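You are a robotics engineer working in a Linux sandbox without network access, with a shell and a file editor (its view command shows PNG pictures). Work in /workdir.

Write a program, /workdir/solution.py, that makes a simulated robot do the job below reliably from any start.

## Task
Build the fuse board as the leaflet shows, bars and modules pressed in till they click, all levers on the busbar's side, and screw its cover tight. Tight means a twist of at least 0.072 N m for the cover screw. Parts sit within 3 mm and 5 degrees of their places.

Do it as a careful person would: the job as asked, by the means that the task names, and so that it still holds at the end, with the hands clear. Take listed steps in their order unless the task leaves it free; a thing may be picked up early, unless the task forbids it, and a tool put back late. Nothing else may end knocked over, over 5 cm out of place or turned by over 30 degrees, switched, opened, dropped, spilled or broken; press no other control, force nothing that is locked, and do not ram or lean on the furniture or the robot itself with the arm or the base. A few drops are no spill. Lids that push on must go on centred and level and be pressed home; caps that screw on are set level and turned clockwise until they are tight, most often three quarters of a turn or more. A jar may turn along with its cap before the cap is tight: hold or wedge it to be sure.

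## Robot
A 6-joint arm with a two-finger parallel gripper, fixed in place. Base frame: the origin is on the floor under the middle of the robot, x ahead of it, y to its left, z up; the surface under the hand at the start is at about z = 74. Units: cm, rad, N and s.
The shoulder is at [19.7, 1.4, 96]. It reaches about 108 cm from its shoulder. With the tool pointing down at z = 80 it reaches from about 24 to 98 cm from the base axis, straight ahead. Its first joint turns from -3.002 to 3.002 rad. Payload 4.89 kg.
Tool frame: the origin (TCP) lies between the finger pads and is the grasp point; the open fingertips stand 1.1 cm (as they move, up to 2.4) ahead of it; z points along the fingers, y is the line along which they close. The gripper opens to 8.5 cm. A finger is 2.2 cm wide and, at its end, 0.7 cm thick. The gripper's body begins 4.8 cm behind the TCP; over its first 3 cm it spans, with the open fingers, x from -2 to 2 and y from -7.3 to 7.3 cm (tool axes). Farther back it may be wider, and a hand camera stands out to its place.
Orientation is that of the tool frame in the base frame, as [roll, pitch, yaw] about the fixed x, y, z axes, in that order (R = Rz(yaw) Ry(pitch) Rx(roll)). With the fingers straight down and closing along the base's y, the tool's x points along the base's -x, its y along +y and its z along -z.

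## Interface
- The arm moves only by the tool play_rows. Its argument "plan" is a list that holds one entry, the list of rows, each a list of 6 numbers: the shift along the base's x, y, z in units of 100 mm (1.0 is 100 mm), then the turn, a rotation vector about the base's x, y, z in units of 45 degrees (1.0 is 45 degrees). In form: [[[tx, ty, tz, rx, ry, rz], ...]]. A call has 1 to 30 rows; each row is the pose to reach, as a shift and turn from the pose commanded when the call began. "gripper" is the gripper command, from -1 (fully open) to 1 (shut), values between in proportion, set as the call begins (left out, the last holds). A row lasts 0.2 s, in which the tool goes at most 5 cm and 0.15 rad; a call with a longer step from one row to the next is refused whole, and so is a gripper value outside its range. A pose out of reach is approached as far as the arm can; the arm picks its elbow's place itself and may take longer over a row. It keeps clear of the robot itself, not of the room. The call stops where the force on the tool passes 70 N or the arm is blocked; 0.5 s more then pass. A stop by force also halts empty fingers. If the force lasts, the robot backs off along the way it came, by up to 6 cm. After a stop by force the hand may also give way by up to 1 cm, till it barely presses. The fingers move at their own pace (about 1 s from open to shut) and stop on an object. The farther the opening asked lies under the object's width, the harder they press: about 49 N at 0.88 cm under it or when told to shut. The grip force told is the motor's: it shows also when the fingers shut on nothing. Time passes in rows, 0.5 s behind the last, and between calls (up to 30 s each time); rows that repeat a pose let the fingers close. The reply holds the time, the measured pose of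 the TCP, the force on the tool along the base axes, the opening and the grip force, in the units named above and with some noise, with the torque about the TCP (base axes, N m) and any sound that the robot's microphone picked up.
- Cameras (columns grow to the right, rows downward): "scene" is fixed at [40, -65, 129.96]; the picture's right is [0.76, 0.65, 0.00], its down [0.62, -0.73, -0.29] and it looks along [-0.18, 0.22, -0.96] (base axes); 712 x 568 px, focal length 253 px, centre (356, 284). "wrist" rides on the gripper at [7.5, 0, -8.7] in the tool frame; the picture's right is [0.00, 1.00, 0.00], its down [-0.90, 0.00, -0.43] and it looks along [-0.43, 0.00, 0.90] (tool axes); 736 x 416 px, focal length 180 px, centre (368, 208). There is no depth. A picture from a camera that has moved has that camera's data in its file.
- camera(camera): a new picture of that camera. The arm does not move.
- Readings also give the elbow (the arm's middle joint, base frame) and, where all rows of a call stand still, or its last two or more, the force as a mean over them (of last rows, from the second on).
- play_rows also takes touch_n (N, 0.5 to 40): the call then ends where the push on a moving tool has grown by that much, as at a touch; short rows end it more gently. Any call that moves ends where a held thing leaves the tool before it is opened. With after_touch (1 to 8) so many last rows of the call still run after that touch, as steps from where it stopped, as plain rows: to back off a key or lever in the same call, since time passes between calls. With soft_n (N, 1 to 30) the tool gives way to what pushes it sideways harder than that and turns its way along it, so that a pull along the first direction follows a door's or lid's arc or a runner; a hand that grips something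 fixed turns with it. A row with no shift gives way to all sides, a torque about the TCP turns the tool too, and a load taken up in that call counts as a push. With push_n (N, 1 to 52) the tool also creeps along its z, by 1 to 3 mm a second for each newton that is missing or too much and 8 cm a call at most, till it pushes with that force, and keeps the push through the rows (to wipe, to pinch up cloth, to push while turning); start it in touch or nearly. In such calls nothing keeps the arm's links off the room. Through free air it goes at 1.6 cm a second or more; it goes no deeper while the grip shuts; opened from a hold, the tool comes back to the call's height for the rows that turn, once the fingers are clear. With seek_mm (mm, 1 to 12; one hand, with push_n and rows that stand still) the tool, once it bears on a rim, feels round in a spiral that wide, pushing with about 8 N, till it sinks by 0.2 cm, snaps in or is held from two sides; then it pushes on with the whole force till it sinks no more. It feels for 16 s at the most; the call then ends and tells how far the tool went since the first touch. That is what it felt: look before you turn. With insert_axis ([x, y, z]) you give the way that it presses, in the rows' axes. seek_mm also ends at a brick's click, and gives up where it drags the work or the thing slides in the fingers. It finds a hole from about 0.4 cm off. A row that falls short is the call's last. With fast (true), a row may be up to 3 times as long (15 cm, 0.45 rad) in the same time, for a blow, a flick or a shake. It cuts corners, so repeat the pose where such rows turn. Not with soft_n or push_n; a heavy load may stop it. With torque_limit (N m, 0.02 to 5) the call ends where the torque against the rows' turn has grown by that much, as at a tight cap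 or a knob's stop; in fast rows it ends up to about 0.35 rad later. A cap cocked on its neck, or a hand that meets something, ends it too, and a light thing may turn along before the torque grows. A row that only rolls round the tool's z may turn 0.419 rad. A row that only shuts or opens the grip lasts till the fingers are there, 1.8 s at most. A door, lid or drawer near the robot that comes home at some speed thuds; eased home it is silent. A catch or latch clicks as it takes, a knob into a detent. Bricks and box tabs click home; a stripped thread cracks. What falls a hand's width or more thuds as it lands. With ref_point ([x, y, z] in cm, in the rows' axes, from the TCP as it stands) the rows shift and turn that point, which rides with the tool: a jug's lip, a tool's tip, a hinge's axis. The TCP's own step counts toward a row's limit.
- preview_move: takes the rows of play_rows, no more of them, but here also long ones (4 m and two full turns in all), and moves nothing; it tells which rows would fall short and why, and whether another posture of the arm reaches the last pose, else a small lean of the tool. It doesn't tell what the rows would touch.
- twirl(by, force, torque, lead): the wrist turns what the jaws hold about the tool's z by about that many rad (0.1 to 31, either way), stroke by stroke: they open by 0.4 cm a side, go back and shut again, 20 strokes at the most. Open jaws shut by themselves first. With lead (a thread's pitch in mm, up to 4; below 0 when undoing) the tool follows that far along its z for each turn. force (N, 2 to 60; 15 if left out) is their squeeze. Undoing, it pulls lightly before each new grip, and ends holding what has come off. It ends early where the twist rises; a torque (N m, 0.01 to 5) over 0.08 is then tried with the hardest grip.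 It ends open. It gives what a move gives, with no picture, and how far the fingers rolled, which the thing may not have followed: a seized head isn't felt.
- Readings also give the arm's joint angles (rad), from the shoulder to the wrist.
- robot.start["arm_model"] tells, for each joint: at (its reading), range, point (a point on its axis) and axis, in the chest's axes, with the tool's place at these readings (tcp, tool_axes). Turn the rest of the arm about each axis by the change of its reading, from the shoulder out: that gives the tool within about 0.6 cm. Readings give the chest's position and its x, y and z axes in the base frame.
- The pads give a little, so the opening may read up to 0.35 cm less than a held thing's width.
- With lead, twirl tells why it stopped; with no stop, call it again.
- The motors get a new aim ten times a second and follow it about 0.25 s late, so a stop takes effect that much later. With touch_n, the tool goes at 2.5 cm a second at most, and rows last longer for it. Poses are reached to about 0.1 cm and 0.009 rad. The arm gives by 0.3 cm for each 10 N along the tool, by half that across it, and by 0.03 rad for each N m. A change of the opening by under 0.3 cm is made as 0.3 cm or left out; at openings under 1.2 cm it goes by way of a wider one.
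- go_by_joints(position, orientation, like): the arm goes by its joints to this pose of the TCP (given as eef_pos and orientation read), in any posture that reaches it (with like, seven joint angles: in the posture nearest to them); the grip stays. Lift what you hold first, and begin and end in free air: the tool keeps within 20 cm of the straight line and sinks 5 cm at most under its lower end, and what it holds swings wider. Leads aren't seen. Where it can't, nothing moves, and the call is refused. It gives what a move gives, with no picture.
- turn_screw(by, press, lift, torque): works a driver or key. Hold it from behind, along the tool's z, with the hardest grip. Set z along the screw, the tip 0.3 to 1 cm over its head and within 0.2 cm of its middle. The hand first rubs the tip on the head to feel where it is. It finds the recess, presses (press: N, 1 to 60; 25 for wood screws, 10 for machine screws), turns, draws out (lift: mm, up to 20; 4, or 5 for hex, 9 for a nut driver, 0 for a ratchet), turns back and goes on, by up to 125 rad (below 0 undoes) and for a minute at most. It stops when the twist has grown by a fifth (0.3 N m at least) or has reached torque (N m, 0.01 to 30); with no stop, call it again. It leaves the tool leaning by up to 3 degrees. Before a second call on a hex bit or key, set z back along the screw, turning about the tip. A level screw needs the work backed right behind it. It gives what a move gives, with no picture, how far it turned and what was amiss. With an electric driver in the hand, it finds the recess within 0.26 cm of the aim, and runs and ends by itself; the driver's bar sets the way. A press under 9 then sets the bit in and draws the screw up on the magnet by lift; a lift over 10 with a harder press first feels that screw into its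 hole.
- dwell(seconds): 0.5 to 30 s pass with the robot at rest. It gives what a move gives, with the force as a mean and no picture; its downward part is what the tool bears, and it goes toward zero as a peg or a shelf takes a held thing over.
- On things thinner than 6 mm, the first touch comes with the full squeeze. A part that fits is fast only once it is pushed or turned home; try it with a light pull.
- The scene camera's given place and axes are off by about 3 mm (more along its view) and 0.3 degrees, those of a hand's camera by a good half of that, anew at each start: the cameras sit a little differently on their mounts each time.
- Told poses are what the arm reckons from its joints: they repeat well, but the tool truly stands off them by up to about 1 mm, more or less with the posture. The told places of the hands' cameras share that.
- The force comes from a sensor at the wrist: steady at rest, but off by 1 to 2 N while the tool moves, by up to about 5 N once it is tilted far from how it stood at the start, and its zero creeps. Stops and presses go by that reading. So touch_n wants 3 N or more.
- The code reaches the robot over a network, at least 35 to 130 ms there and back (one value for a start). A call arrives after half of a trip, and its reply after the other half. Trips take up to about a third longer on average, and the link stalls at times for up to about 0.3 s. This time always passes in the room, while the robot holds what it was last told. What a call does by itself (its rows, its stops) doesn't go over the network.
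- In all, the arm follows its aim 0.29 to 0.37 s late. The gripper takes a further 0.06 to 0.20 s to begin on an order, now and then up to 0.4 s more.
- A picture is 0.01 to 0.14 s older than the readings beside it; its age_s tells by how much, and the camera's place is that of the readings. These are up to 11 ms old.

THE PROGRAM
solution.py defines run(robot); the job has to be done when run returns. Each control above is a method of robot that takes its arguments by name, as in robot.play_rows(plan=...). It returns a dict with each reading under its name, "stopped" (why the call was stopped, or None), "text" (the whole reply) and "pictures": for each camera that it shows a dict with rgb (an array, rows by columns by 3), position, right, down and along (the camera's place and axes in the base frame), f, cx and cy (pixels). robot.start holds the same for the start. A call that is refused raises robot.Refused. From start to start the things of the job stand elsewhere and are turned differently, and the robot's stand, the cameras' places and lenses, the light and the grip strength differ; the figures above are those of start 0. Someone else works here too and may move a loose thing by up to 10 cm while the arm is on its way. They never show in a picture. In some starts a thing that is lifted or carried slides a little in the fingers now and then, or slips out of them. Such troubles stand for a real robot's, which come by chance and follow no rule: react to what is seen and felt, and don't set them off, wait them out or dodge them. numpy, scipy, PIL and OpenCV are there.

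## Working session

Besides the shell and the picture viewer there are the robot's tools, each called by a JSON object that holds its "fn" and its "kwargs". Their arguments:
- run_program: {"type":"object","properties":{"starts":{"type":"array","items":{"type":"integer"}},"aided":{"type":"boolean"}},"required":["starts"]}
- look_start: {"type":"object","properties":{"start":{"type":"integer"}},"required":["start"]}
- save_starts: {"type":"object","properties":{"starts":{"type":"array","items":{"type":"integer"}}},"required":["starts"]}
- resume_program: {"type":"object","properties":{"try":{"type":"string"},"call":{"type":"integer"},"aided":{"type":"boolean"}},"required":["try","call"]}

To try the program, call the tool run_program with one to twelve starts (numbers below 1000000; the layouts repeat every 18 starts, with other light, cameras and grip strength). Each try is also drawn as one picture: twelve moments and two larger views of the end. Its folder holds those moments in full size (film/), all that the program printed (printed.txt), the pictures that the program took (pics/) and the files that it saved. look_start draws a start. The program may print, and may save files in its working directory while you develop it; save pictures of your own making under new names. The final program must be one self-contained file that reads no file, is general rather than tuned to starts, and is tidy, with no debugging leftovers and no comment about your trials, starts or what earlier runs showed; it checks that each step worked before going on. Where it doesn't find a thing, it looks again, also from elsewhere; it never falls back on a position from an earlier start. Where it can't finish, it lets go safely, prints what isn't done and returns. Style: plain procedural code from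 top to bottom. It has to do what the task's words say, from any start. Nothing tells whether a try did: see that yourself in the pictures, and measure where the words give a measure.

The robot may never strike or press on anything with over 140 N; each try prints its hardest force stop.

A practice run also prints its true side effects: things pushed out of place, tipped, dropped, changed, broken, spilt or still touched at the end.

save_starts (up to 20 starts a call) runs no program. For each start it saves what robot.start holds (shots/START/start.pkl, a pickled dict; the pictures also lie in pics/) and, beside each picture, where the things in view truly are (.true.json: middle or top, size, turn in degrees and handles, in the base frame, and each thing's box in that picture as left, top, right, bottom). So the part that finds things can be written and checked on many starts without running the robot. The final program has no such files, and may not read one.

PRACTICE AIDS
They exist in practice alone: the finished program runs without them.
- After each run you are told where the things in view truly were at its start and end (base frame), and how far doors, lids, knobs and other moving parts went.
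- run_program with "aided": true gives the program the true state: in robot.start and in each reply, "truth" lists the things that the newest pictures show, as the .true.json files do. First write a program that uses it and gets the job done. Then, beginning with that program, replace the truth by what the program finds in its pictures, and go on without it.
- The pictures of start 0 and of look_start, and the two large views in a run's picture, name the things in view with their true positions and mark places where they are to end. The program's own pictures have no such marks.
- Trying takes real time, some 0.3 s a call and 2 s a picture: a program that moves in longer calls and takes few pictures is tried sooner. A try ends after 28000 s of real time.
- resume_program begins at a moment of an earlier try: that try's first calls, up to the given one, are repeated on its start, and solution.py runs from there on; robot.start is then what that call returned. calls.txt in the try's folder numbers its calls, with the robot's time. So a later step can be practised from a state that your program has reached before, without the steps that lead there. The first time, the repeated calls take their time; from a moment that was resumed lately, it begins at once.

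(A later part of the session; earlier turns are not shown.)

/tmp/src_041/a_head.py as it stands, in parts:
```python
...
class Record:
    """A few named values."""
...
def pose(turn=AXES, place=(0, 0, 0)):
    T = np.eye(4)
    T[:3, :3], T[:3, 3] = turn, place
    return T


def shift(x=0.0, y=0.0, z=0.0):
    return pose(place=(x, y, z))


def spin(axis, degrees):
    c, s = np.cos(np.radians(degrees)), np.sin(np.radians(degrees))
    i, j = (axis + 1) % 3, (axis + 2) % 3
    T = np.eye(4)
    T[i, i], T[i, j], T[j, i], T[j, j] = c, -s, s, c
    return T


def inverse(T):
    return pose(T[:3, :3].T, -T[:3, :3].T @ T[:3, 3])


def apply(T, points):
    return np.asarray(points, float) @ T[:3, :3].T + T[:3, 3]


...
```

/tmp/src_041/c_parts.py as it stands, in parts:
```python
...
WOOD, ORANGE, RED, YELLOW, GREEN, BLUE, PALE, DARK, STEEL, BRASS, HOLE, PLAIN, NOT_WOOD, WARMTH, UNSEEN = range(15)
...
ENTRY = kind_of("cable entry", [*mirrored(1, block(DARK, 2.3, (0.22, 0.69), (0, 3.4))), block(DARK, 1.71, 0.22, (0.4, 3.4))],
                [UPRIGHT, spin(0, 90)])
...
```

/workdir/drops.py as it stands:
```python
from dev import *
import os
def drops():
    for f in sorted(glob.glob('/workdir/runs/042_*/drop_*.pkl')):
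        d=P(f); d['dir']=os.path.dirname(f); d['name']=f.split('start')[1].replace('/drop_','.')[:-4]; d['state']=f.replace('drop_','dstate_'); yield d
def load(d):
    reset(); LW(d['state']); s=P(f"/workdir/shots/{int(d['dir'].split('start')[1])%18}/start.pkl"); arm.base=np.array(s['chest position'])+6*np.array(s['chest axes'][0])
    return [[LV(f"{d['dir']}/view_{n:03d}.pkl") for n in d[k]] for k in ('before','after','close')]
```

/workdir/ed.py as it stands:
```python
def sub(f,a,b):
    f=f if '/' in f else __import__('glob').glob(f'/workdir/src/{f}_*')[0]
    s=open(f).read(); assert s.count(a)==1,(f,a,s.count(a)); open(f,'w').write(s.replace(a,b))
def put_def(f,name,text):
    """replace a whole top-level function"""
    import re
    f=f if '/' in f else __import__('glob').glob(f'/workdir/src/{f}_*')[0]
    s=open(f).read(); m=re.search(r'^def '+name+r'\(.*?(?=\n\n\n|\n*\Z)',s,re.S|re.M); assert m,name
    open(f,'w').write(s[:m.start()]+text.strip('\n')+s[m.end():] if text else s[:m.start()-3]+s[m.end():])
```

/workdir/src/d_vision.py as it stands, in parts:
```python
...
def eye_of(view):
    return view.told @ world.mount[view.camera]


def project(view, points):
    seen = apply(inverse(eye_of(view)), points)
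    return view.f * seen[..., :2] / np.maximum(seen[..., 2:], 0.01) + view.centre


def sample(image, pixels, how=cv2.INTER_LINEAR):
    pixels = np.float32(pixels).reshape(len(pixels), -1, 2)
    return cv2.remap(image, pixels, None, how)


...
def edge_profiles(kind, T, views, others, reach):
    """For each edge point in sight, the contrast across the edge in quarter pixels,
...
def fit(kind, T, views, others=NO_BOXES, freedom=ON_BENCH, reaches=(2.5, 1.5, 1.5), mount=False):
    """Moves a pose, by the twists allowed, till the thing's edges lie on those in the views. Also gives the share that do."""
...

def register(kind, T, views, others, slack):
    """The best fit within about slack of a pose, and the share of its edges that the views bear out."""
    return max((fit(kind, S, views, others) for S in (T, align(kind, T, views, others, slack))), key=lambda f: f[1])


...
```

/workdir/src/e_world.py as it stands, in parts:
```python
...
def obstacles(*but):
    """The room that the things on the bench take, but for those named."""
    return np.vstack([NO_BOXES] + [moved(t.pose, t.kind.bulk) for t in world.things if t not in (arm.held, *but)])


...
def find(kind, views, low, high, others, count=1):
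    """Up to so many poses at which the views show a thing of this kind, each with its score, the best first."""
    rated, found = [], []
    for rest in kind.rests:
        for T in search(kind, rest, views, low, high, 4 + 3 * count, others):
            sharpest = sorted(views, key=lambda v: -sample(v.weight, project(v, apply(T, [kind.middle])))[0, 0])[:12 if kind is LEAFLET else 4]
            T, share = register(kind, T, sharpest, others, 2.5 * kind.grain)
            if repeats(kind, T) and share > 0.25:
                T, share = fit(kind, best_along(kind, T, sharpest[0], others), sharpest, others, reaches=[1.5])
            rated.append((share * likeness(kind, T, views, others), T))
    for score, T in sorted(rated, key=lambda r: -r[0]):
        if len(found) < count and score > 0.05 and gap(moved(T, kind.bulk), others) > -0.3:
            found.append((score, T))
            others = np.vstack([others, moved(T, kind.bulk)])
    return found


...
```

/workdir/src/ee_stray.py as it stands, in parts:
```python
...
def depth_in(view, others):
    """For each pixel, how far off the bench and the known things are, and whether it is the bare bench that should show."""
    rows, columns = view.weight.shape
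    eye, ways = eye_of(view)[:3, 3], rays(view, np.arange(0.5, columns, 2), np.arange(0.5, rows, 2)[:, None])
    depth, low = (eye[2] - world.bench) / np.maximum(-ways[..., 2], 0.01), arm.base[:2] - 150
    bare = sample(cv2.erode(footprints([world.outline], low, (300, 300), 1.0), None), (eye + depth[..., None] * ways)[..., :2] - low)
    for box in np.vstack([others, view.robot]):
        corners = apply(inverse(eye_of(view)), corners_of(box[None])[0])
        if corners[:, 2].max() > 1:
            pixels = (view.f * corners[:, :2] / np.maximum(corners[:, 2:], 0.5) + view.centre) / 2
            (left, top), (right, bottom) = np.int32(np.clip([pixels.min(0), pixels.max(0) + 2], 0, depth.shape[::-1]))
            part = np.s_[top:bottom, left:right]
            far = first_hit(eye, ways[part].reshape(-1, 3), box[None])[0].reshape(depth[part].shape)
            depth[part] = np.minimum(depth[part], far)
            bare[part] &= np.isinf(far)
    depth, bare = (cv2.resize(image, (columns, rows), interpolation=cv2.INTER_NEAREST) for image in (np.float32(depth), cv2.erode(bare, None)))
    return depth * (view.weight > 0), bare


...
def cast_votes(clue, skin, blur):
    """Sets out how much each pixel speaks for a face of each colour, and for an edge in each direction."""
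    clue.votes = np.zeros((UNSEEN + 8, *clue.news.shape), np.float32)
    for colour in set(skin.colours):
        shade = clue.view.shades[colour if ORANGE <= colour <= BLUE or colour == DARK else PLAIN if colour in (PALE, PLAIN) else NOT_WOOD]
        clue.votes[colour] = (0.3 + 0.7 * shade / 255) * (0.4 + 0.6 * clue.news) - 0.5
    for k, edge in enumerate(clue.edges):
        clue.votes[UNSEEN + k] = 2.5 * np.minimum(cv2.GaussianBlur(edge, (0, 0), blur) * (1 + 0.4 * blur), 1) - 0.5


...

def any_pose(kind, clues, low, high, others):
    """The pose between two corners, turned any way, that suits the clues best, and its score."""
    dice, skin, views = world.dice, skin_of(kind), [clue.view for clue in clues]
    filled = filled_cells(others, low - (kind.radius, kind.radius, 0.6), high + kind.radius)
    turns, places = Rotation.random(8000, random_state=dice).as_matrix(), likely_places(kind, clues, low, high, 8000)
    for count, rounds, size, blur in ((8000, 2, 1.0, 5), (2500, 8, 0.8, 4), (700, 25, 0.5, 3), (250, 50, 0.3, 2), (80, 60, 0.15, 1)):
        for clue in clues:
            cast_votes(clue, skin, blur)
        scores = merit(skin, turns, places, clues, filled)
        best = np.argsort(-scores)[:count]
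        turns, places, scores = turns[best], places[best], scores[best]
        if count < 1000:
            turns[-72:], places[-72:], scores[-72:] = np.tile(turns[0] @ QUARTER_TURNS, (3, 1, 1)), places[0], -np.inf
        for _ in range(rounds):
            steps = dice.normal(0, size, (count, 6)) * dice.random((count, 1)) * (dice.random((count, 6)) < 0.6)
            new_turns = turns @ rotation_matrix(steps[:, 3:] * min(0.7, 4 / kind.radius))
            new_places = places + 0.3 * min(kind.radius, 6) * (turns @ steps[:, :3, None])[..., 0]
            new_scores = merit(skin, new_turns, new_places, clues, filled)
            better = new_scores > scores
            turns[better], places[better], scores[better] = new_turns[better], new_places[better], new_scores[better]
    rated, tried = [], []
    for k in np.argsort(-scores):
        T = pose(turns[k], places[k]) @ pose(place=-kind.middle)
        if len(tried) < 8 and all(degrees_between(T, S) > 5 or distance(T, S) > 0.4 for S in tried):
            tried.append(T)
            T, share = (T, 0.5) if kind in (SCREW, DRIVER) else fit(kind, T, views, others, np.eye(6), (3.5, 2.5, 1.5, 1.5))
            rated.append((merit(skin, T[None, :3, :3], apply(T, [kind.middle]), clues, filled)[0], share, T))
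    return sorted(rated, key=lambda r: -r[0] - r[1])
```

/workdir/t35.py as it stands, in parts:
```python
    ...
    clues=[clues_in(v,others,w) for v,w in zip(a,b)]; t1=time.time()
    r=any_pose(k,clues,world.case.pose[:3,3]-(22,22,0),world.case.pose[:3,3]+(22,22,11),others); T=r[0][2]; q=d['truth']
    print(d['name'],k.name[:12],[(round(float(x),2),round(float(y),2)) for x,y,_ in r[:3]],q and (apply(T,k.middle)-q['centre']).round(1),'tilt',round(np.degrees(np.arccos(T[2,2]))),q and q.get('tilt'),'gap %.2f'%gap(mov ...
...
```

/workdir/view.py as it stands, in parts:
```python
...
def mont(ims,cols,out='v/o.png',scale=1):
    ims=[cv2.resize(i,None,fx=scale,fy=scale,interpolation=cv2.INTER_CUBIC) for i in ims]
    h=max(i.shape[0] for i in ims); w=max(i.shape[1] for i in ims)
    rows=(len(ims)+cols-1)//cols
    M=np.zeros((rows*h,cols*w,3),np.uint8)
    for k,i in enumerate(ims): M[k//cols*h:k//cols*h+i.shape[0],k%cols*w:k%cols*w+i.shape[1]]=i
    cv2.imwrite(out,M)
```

View /workdir/v/o.png

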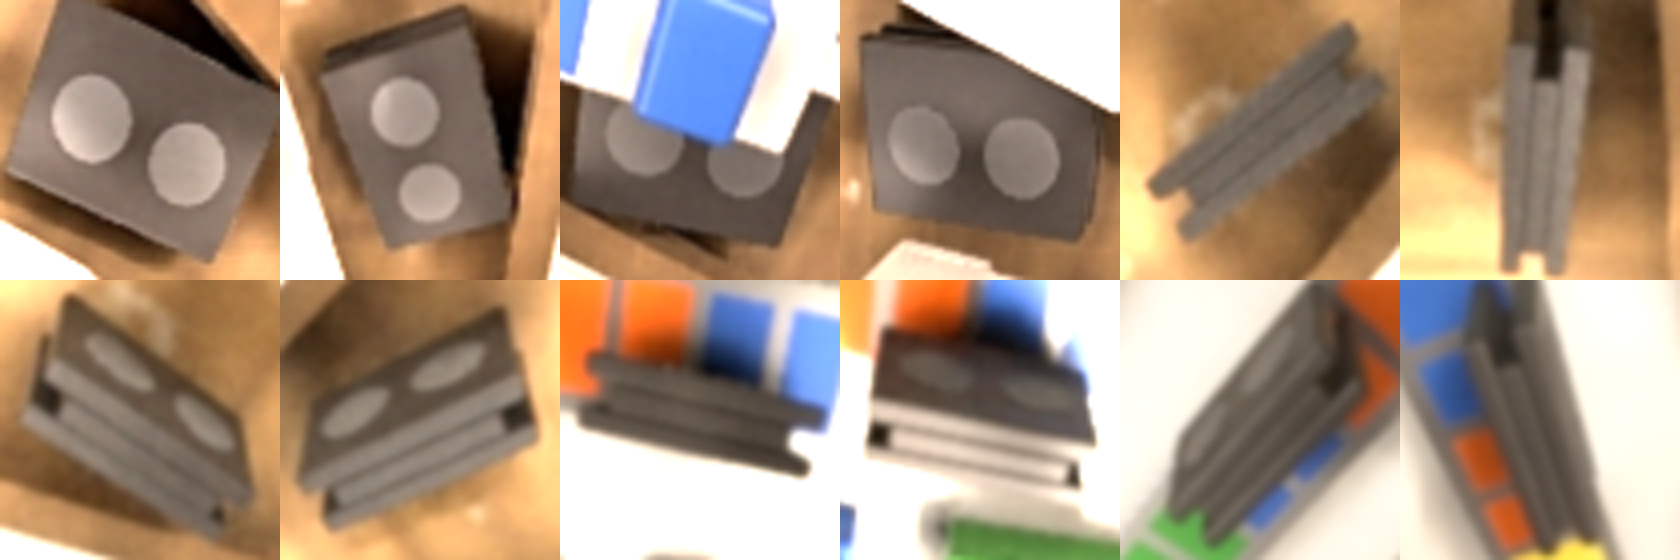

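```bash
cd /workdir; cat > t38.py <<'E'
from drops import *
ims=[]
for d in drops():
    if d['name'] not in ('90.2','91.2','92.1'): continue
    b,a,c=load(d); q=d['truth']
    T=pose(place=q['centre'])@spin(2,q['yaw'])@spin(0,q['tilt'])@pose(place=-ENTRY.middle)
    T=fit(ENTRY,T,c,obstacles(),np.eye(6)[[0,1,5]])[0]
    for v in c+a:
        e=apply(inverse(T),eye_of(v)[:3,3])-ENTRY.middle; s=np.sign(e[1])
        if abs(e[1])/np.linalg.norm(e)<.35 or len(ims)>17: continue
        x,z=np.meshgrid(np.arange(-2.6,2.6,.025),np.arange(3.7,-.3,-.025)); pts=apply(T,np.stack([x,0*x+.69*s,z],-1))
        im=sample(v.rgb,project(v,pts)); im=np.uint8(np.clip(im/np.median(im)*110,0,255)); 
        for zz in (0,1.7,3.4): im[int((3.7-zz)/.025),::4]=(255,0,255)
        cv2.putText(im,d['name'],(2,12),0,.4,(255,0,255)); ims.append(im)
mont(ims,6)
E
python t38.py
```

```text
/workdir/t38.py:12: RuntimeWarning: invalid value encountered in divide
  im=sample(v.rgb,project(v,pts)); im=np.uint8(np.clip(im/np.median(im)*110,0,255));
/workdir/t38.py:12: RuntimeWarning: invalid value encountered in cast
  im=sample(v.rgb,project(v,pts)); im=np.uint8(np.clip(im/np.median(im)*110,0,255));
```

View /workdir/v/o.png

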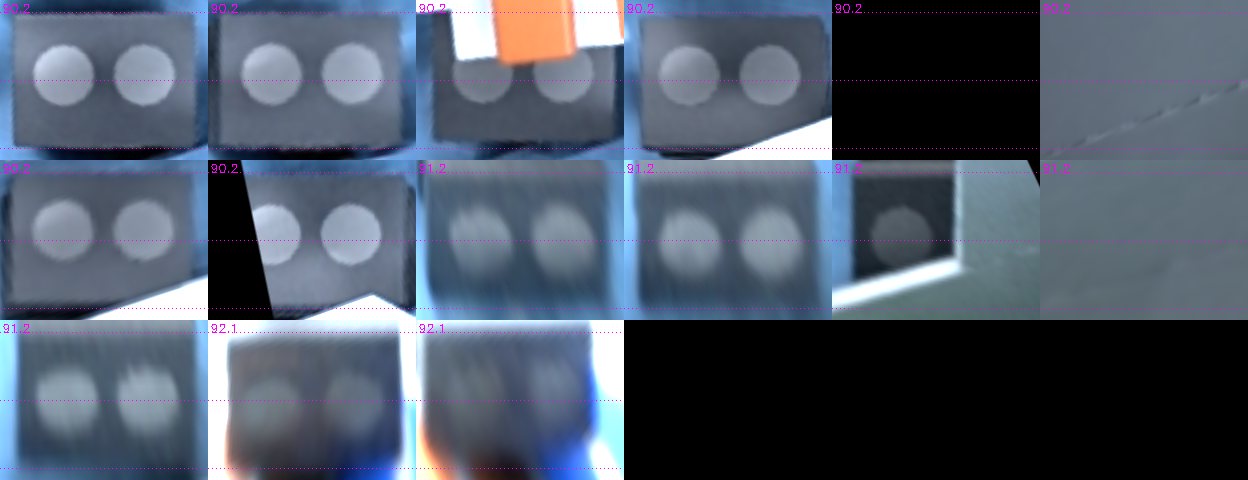

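```bash
cd /workdir; cat > e5.py <<'E'
from ed import *
F='/workdir/src/ee_stray.py'
sub(F,'''    return depth * (view.weight > 0), bare''','''    return np.pad((depth * (view.weight > 0))[1:-1, 1:-1], 1), bare''')
sub(F,'''        shade = clue.view.shades[colour if ORANGE <= colour <= BLUE or colour == DARK else PLAIN if colour in (PALE, PLAIN) else NOT_WOOD]
        clue.votes[colour] = (0.3 + 0.7 * shade / 255) * (0.4 + 0.6 * clue.news) - 0.5''','''        shades = [clue.view.shades[c] for c in LOOKS_LIKE.get(colour, [colour])]
        clue.votes[colour] = (0.15 + 0.85 * np.max(shades, 0) / 255) * (0.4 + 0.6 * clue.news) - 0.5''')
sub(F,'''TONES = ''','''LOOKS_LIKE = {PALE: [PLAIN], STEEL: [PLAIN, STEEL], BRASS: [BRASS, WOOD, YELLOW, PLAIN], ORANGE: [ORANGE, RED]}
TONES = ''')
sub(F,'''def any_pose(kind, clues, low, high, others):
    """The pose between two corners, turned any way, that suits the clues best, and its score."""''','''def any_pose(kind, guess, clues, low, high, others):
    """The pose between two corners, turned any way, that suits the clues best, and its score.
    Many poses are bettered by ever smaller random steps; some start from straight under the guess."""''')
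sub(F,'''    for count, rounds, size, blur in''','''    turns[:2000], places[:2000, :2] = guess[:3, :3], apply(guess, kind.middle)[:2] + dice.normal(0, 0.7, (2000, 2))
    places[:2000, 2] = dice.uniform(low[2], high[2], 2000)
    for count, rounds, size, blur in''')
sub(F,'''    return sorted(rated, key=lambda r: -r[0] - r[1])''','''    rated = sorted(rated, key=lambda r: -r[0] - r[1])
    return [(m, s, right_way_up(T, views, others) if kind is ENTRY else T) for m, s, T in rated]''')
sub('d','''def register(''','''def right_way_up(T, views, others):
    """A cable entry's pose, or the same upside down, whichever has its two pale spots where the views show them: nearer to its top."""
    angles = np.arange(0, 2 * np.pi, 0.3)
    rim, ways = (np.stack([np.cos(a), 0 * a, np.sin(a)], 1) for a in (angles, angles + np.pi / 2))
    spots = Record(points=np.vstack([0.75 * rim + (x, y, 1.9) for x in (-1, 1) for y in (-0.69, 0.69)]), ways=np.tile(ways, (4, 1)),
                   boxes=ENTRY.boxes, middle=ENTRY.middle)
    return max((T, T @ shift(z=3.4) @ spin(1, 180)), key=lambda S: edge_profiles(spots, S, views, others, 1)[0].max(1).sum())


def register(''')
sub('e','''            rated.append((share * likeness''','''            if kind is ENTRY and T[2, 2] < 0.5:
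                T = right_way_up(T, sharpest, others)
            rated.append((share * likeness''')
sub('/workdir/t35.py','any_pose(k,clues,',"any_pose(k,d['at'],clues,")
E
python e5.py; python t35.py
```

```text
101.1 cover [(0.52, 0.62), (0.06, 0.45), (0.22, 0.22)] [ 0.1 -0.  -0.1] tilt 5 5 gap -0.08 t 0.6 4.5
90.1 busbar [(1.0, 0.67), (1.01, 0.65), (0.99, 0.62)] [ 0.1 -0.   0.1] tilt 2 2 gap -0.26 t 0.4 4.0
90.2 cable entry [(0.28, 0.64), (0.26, 0.61), (0.26, 0.6)] [0.1 0.1 0.1] tilt 90 90 gap -0.05 t 0.5 3.1
90.3 main switch [(0.49, 0.72), (0.47, 0.71), (0.36, 0.52)] [0. 0. 0.] tilt 11 11 gap -0.01 t 0.6 3.7
91.1 neutral bar [(0.78, 0.75), (0.77, 0.66), (0.57, 0.68)] [-0.1 -0.  -0. ] tilt 98 90 gap -0.09 t 0.6 3.8
91.2 cable entry [(0.5, 0.61), (0.5, 0.6), (0.48, 0.53)] [-0.2  0.  -0.2] tilt 1 0 gap 1.37 t 0.6 3.3
91.3 earth leakag [(0.71, 0.61), (0.55, 0.54), (0.41, 0.24)] [-0.1  0.   0. ] tilt 89 89 gap -0.03 t 0.6 3.9
92.1 cable entry [(0.73, 0.37), (0.5, 0.43), (0.47, 0.32)] [-0.   0.2  0.3] tilt 6 0 gap 0.04 t 0.6 3.3
92.2 orange lever [(0.99, 0.43), (1.01, 0.4), (1.02, 0.37)] [-0.1  0.2 -0.1] tilt 109 110 gap -0.08 t 0.6 3.9
93.1 earth bar [(0.71, 0.75), (0.77, 0.48), (0.77, 0.43)] [0.2 0.  0.1] tilt 173 180 gap 0.05 t 0.6 3.4
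94.1 neutral bar [(0.71, 0.61), (0.72, 0.56), (0.64, 0.63)] [-0.1  0.1  0. ] tilt 34 33 gap -0.06 t 0.6 3.4
94.2 orange lever [(0.58, 0.5), (0.57, 0.5), (0.35, 0.43)] [-0.1  0.   0. ] tilt 10 9 gap -0.06 t 0.6 3.6
94.3 orange lever [(0.51, 0.53), (0.52, 0.48), (0.22, 0.23)] [ 0.  -0.1 -0. ] tilt 1 0 gap -0.05 t 0.6 3.5
97.1 blanking mod [(0.33, 0.7), (0.32, 0.65), (0.32, 0.64)] [0.1 0.1 0.1] tilt 42 42 gap -0.06 t 0.6 3.7
97.2 cover [(0.48, 0.57), (0.4, 0.41), (0.2, 0.29)] [ 0.   0.1 -0. ] tilt 10 10 gap -0.06 t 0.7 4.9
98.1 green lever  [(0.7, 0.83), (0.7, 0.83), (0.7, 0.83)] [11.  10.9 -5.6] tilt 90 0 gap 1.22 t 0.7 3.7
98.2 blanking mod [(0.64, 0.0), (0.63, 0.0), (0.63, 0.0)] [-22.3   9.6   2.8] tilt 167 66 gap 3.00 t 0.7 3.3Traceback (most recent call last):
  File "/workdir/t35.py", line 16, in <module>
    ims+=[cv2.resize(im,(200,200),interpolation=cv2.INTER_AREA),cv2.resize(nw,(200,200))]
          ~~~~~~~~~~^^^^^^^^^^^^^^^^^^^^^^^^^^^^^^^^^^^^^^^^^^^
cv2.error: OpenCV(4.12.0) /io/opencv/modules/imgproc/src/resize.cpp:4208: error: (-215:Assertion failed) !ssize.empty() in function 'resize'
```

```bash
cd /workdir && wc -l src/*.py && cat build.sh && cat ed.py && cat src/a_head.py src/b_arm.py
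```

```text
  142 src/a_head.py
  189 src/b_arm.py
  113 src/c_parts.py
  311 src/d_vision.py
  230 src/e_world.py
  168 src/ee_stray.py
  145 src/f_plan.py
  148 src/g_moves.py
  136 src/h_fit.py
  147 src/i_screw.py
   44 src/z_run.py
 1773 total
#!/bin/bash
# usage: build.sh [extra files]
cd /workdir; cat src/*.py "$@" > solution.py
def sub(f,a,b):
    f=f if '/' in f else __import__('glob').glob(f'/workdir/src/{f}_*')[0]
    s=open(f).read(); assert s.count(a)==1,(f,a,s.count(a)); open(f,'w').write(s.replace(a,b))
def put_def(f,name,text):
    """replace a whole top-level function"""
    import re
    f=f if '/' in f else __import__('glob').glob(f'/workdir/src/{f}_*')[0]
    s=open(f).read(); m=re.search(r'^def '+name+r'\(.*?(?=\n\n\n|\n*\Z)',s,re.S|re.M); assert m,name
    open(f,'w').write(s[:m.start()]+text.strip('\n')+s[m.end():] if text else s[:m.start()-3]+s[m.end():])
"""Builds the fuse board. Lengths are in cm; poses are 4 x 4 matrices in the base frame."""
from functools import lru_cache

import cv2
import numpy as np
from scipy.ndimage import distance_transform_edt, gaussian_filter1d
from scipy.spatial.transform import Rotation

UP = np.array([0.0, 0.0, 1.0])
AXES = np.eye(3)
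NO_BOXES = np.zeros((0, 15))


class Record:
    """A few named values."""

    def __init__(self, **values):
        self.__dict__.update(values)


class Trouble(Exception):
    """A step did not work out."""


arm, world = Record(), Record()


# ---------------------------------------------------------------- geometry

def pose(turn=AXES, place=(0, 0, 0)):
    T = np.eye(4)
    T[:3, :3], T[:3, 3] = turn, place
    return T


def shift(x=0.0, y=0.0, z=0.0):
    return pose(place=(x, y, z))


def spin(axis, degrees):
    c, s = np.cos(np.radians(degrees)), np.sin(np.radians(degrees))
    i, j = (axis + 1) % 3, (axis + 2) % 3
    T = np.eye(4)
    T[i, i], T[i, j], T[j, i], T[j, j] = c, -s, s, c
    return T


def inverse(T):
    return pose(T[:3, :3].T, -T[:3, :3].T @ T[:3, 3])


def apply(T, points):
    return np.asarray(points, float) @ T[:3, :3].T + T[:3, 3]


def unit(v):
    return np.asarray(v, float) / np.linalg.norm(v)


def rotation_vector(R):
    return Rotation.from_matrix(R).as_rotvec()


def rotation_matrix(v):
    return Rotation.from_rotvec(v).as_matrix()


def degrees_between(A, B):
    return np.degrees(np.linalg.norm(rotation_vector(A[:3, :3] @ B[:3, :3].T)))


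def distance(A, B):
    return np.linalg.norm(A[:3, 3] - B[:3, 3])


def raised(T, height):
    return shift(z=height) @ T


def swung(T, centre, degrees):
    """T turned about the upright line through the centre."""
    return pose(place=centre) @ spin(2, degrees) @ pose(place=-centre) @ T


def heading(v):
    return np.degrees(np.arctan2(v[1], v[0]))


def solids(bounds, T=np.eye(4)):
    """Boxes given by their two corners, as rows of centre, half size and axes, placed at T."""
    bounds = np.asarray(bounds, float).reshape(-1, 2, 3)
    axes = np.tile(T[:3, :3].ravel(), (len(bounds), 1))
    return np.hstack([apply(T, bounds.mean(1)), abs(bounds[:, 1] - bounds[:, 0]) / 2, axes])


def moved(T, boxes):
    axes = T[:3, :3] @ boxes[:, 6:].reshape(-1, 3, 3)
    return np.hstack([apply(T, boxes[:, :3]), boxes[:, 3:6], axes.reshape(-1, 9)])


def extent(boxes):
    """Half size of each box along the base axes."""
    return (abs(boxes[:, 6:].reshape(-1, 3, 3)) * boxes[:, None, 3:6]).sum(2)


def corners_of(boxes):
    signs = np.indices((2, 2, 2)).reshape(3, -1).T * 2 - 1
    return boxes[:, None, :3] + signs * boxes[:, None, 3:6] @ boxes[:, 6:].reshape(-1, 3, 3).transpose(0, 2, 1)


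def lowest(boxes):
    return (boxes[:, 2] - extent(boxes)[:, 2]).min()


def gap(A, B, most=3.0):
    """The least distance between two sets of boxes, by separating axes; below 0 where they overlap."""
    if not len(A) or not len(B):
        return most
    apart = abs(A[:, None, :3] - B[None, :, :3]) - extent(A)[:, None] - extent(B)[None]
    i, j = np.nonzero(apart.max(2) < most)
    if not len(i):
        return most
    a, b = A[i, 6:].reshape(-1, 3, 3), B[j, 6:].reshape(-1, 3, 3)
    ea, eb = a.transpose(0, 2, 1), b.transpose(0, 2, 1)
    axes = np.concatenate([ea, eb, np.cross(ea[:, :, None], eb[:, None]).reshape(-1, 9, 3)], 1)
    length = np.linalg.norm(axes, axis=2)
    room = abs(axes @ (A[i, :3] - B[j, :3])[:, :, None]) - abs(axes @ a) @ A[i, 3:6, None] - abs(axes @ b) @ B[j, 3:6, None]
    room = np.where(length > 0.05, room[:, :, 0] / np.maximum(length, 0.05), -np.inf)
    return min(most, room.max(1).min())


def first_hit(starts, ways, boxes, skin=0.0):
    """For each ray, after how many lengths of its way it enters a box, and which box that is."""
    if not len(boxes):
        return np.full(len(ways), np.inf), np.zeros(len(ways), int)
    axes = boxes[:, 6:].reshape(-1, 3, 3).transpose(0, 2, 1)
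    start = (axes @ np.atleast_2d(starts).T - axes @ boxes[:, :3, None]).astype(np.float32)
    pace = 1 / ((axes @ ways.T).astype(np.float32) + np.float32(1e-9))
    middle, spread = -start * pace, (boxes[:, 3:6, None] + skin).astype(np.float32) * abs(pace)
    enter, leave = (middle - spread).max(1), (middle + spread).min(1)
    enter[(enter >= leave) | (leave <= 0)] = np.inf
    return enter.min(0), enter.argmin(0)

# ---------------------------------------------------------------- the arm and its hand

UPPER_ARM, FOREARM, WRIST_SIDE, WRIST_OUT, TOOL_LENGTH = 42.5, 39.2, 13.4, 10.0, 24.2
JOINT_LOW = np.array([-1.84, -1.6, 0.22, -1.1, 0.22, -2.98])
JOINT_HIGH = np.array([2.9, 1.9, 2.75, 4.7, 2.9, 2.98])
FLIP = np.diag([-1.0, 1.0, -1.0])
FULL_OPENING = 8.52
PAD = 1.1
SPRING = 0.03
CAMERA = np.array([7.5, 0.0, -8.7])


def joints_for(T):
    """The six joint angles that put the tool at T (one pose or many), the elbow up; the arm is straight where T is too far."""
    x, y, z = np.moveaxis(T[..., :3, 3] - TOOL_LENGTH * T[..., :3, 2] - arm.base, -1, 0)
    out = np.sqrt(np.maximum(x ** 2 + y ** 2 - WRIST_SIDE ** 2, 1.0))
    q1 = np.arctan2(y, x) - np.arctan2(WRIST_SIDE, out)
    R = np.moveaxis(T[..., :3, :3] @ FLIP, (-2, -1), (0, 1))
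    ahead, aside = np.cos(q1) * R[0] + np.sin(q1) * R[1], np.cos(q1) * R[1] - np.sin(q1) * R[0]
    pitch, roll, q6 = np.arctan2(ahead[2], R[2, 2]), -np.arcsin(np.clip(aside[2], -1, 1)), -np.arctan2(aside[0], aside[1])
    out, high = out - WRIST_OUT * np.cos(pitch), z + WRIST_OUT * np.sin(pitch)
    q3 = np.arccos(np.clip((out ** 2 + high ** 2 - UPPER_ARM ** 2 - FOREARM ** 2) / (2 * UPPER_ARM * FOREARM), -1, 1))
    q2 = np.arctan2(out, high) - np.arctan2(FOREARM * np.sin(q3), UPPER_ARM + FOREARM * np.cos(q3))
    return np.stack([q1, q2, q3, q2 + q3 - pitch, np.pi / 2 - roll, q6], -1)


def links_at(q):
    """Frames of the forearm's end, of the wrist's middle and of the tool at these joint angles."""
    d = np.degrees(q)
    forearm = (pose(place=arm.base) @ spin(2, d[0]) @ spin(1, d[1]) @ shift(z=UPPER_ARM)
               @ spin(1, d[2]) @ shift(z=FOREARM))
    wrist = forearm @ spin(1, -d[3]) @ shift(y=WRIST_SIDE)
    return forearm, wrist, wrist @ shift(x=WRIST_OUT) @ spin(0, 90 - d[4]) @ pose(FLIP) @ spin(2, d[5]) @ shift(z=TOOL_LENGTH)


def reachable(T):
    q = joints_for(T)
    return ((q > JOINT_LOW) & (q < JOINT_HIGH)).all(-1)


def strain(T):
    """Grows as the joints near their limits and as the tool leans."""
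    q = joints_for(T)
    return np.exp(-3 * np.minimum(q - JOINT_LOW, JOINT_HIGH - q)).sum(-1) + 1 + T[..., 2, 2]


def fingertip(opening):
    """How far the fingertips stand ahead of the TCP."""
    return np.sqrt(5.715 ** 2 - ((opening - 1.1) / 2) ** 2) - 3.255


def pads(opening):
    y, z = opening / 2, fingertip(opening)
    return solids([[(-PAD, s * y, z - 3.75), (PAD, s * (y + 0.7), z)] for s in (-1, 1)])


@lru_cache(maxsize=200)
def hand(opening):
    """The gripper's outline in the tool frame."""
    y, z = opening / 2, fingertip(opening)
    bounds = [[(-2, -4.2, -10.3), (2, 4.2, -7)], [(-2, -2.5, -7), (2, 2.5, -4.8)],
              [(-5.7, -1.8, -13.2), (-3, 1.8, -8.4)], [(3, -0.8, -13.6), (7.5, 0.8, -11)]]
    parts = [pads(opening), solids([(-1.75, -1.8, -3.4), (1.75, 1.8, -0.1)], pose(place=CAMERA) @ spin(1, -25.5))]
    parts += [solids([(-3.9, -1.6, -29), (3.9, 1.6, -10.2)], spin(2, a)) for a in (0, 45, 90, 135)]
    for s in (-1, 1):
        bounds += [[(-0.8, s * y, z - 3.9), (0.8, s * (y + 1.25), z - 0.6)]]
        knuckle, elbow = (y + 2.2, z - 5.0), (5.9 + 0.6 * min(opening / 4, 1), -7.0 - 0.31 * opening)
        for start, end, half_x, half in (((1.3, -7.8), (y + 0.75, z - 4.3), 2.0, 0.6), (knuckle, elbow, 1.3, 0.85),
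                                         ((y + 0.8, z - 4.7), knuckle, 1.3, 0.7), ((3.1, -8.4), elbow, 1.0, 0.85)):
            way = np.subtract(end, start) * (s, 1)
            along = shift(0, s * start[0], start[1]) @ spin(0, heading(way))
            parts.append(solids([(-half_x, -half, -half), (half_x, np.linalg.norm(way) + half, half)], along))
    return np.vstack(parts + [solids(bounds)])


def arm_outline(T):
    forearm, wrist, _ = links_at(joints_for(T))
    return np.vstack([solids([(-4, -5.5, -FOREARM), (4, 7, 4)], forearm), solids([(-5.5, -7, -4), (14, 4, 4)], wrist)])


def tool_down(place, camera_heading):
    """The tool pointing straight down, with its camera on the side given in degrees."""
    return pose(place=place) @ spin(2, camera_heading + 180) @ pose(FLIP)


def note(reply):
    arm.reply = reply
    arm.at = pose(Rotation.from_euler("xyz", reply["orientation"]).as_matrix(), reply["eef_pos"])
    arm.opening = reply["gripper_width"]
    arm.force = np.array(reply.get("mean force", reply["contact_force"]))
    arm.heard += " ".join(line for line in reply["text"].splitlines() if line.startswith("heard"))


def play(poses, **options):
    """Moves the tool through the poses, one to a row. Returns whether it got to the last one."""
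    for first in range(0, len(poses), 30):
        part = poses[first:first + 30]
        rows = [np.r_[(T[:3, 3] - arm.aim[:3, 3]) / 10, rotation_vector(T[:3, :3] @ arm.aim[:3, :3].T) / (np.pi / 4)].tolist()
                for T in part]
        try:
            note(arm.robot.play_rows(plan=[rows], **options))
        except arm.robot.Refused as refusal:
            raise Trouble(f"a move was refused: {refusal}")
        if arm.reply["stopped"] or "out of reach" in arm.reply["text"]:
            arm.aim = arm.at
            if arm.held and "left the tool" in str(arm.reply["stopped"]):
                arm.width = np.inf
                check_hold()
            return False
        arm.aim = part[-1]
    return True


def line(A, B, step=4.0):
    way, turn = B[:3, 3] - A[:3, 3], rotation_vector(B[:3, :3] @ A[:3, :3].T)
    count = max(1, int(np.ceil(max(np.linalg.norm(way) / step, np.linalg.norm(turn) / 0.12))))
    return [pose(rotation_matrix(turn * k / count) @ A[:3, :3], A[:3, 3] + way * k / count) for k in range(1, count + 1)]


def glide(T, step=4.0):
    return play(line(arm.aim, T, step) + [T])


def settle(T):
    """Brings the tool to T in free air. The arm moves in steps of 1 mm and half a degree; a greater miss is taken out."""
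    for _ in range(3):
        glide(T, 1.0)
        if abs(arm.at - T)[:3, 3].max() < 0.085 and np.degrees(abs(rotation_vector(arm.at[:3, :3] @ T[:3, :3].T))).max() < 0.35:
            return
        arm.aim = arm.at


def feel(T, newtons=5.0, step=0.4):
    """Moves slowly to T. Returns whether the tool touched something on its way."""
    start = arm.aim[:3, 3]
    if play(line(arm.aim, T, step), touch_n=newtons):
        return False
    if "row's line" in arm.reply["text"]:
        way = unit(T[:3, 3] - start)
        arm.aim = pose(T[:3, :3], start + way * (way @ (arm.at[:3, 3] - start)))
    return True


def set_opening(opening, rows=1):
    play([arm.aim] * rows, gripper=float(np.clip(1 - 2 * opening / FULL_OPENING, -1, 1)))


def grasping_outline():
    """The hand with what it holds, in the tool frame."""
    return np.vstack([hand(arm.opening), arm.load])


def above(T, outline, level):
    """T raised till the outline, given in the tool frame, and the wrist are over the level."""
    return raised(T, max(0.0, level - min(lowest(moved(T, outline)), lowest(arm_outline(T)))))


def hover(T):
    """T raised till the hand and its load pass over everything."""
    return above(T, grasping_outline(), free_level())


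def route(A, B):
    """Poses from A up over everything, across by the joints, and down to B."""
    outline, level = grasping_outline(), free_level()
    tall = np.vstack([NO_BOXES] + [moved(t.pose, t.kind.bulk) for t in world.things if t.kind is LEAFLET])

    def inside(T):
        for _ in range(20):
            if joints_for(T)[2] > JOINT_LOW[2] and gap(np.vstack([moved(T, outline), arm_outline(T)]), tall) >= 3:
                break
            T = shift(*1.5 * unit((arm.base - T[:3, 3]) * (1, 1, 0))) @ T
        return T

    first, last = above(A, outline, level), above(B, outline, level)
    start, end = joints_for(first), joints_for(last)
    count = int(np.ceil(abs(end - start).max() / 0.1))
    corners = [inside(above(links_at(start + (end - start) * k / count)[2], outline, level)) for k in range(1, count)]
    poses = []
    for corner in [first, first] + corners + [last, last, B]:
        poses += line(poses[-1] if poses else A, corner)
    return poses


def travel(T):
    """Takes the tool and its load to T by way of free air."""
    if not play(route(arm.aim, T)):
        raise Trouble("the arm was stopped on its way: " + str(arm.reply["stopped"] or "out of reach"))
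```

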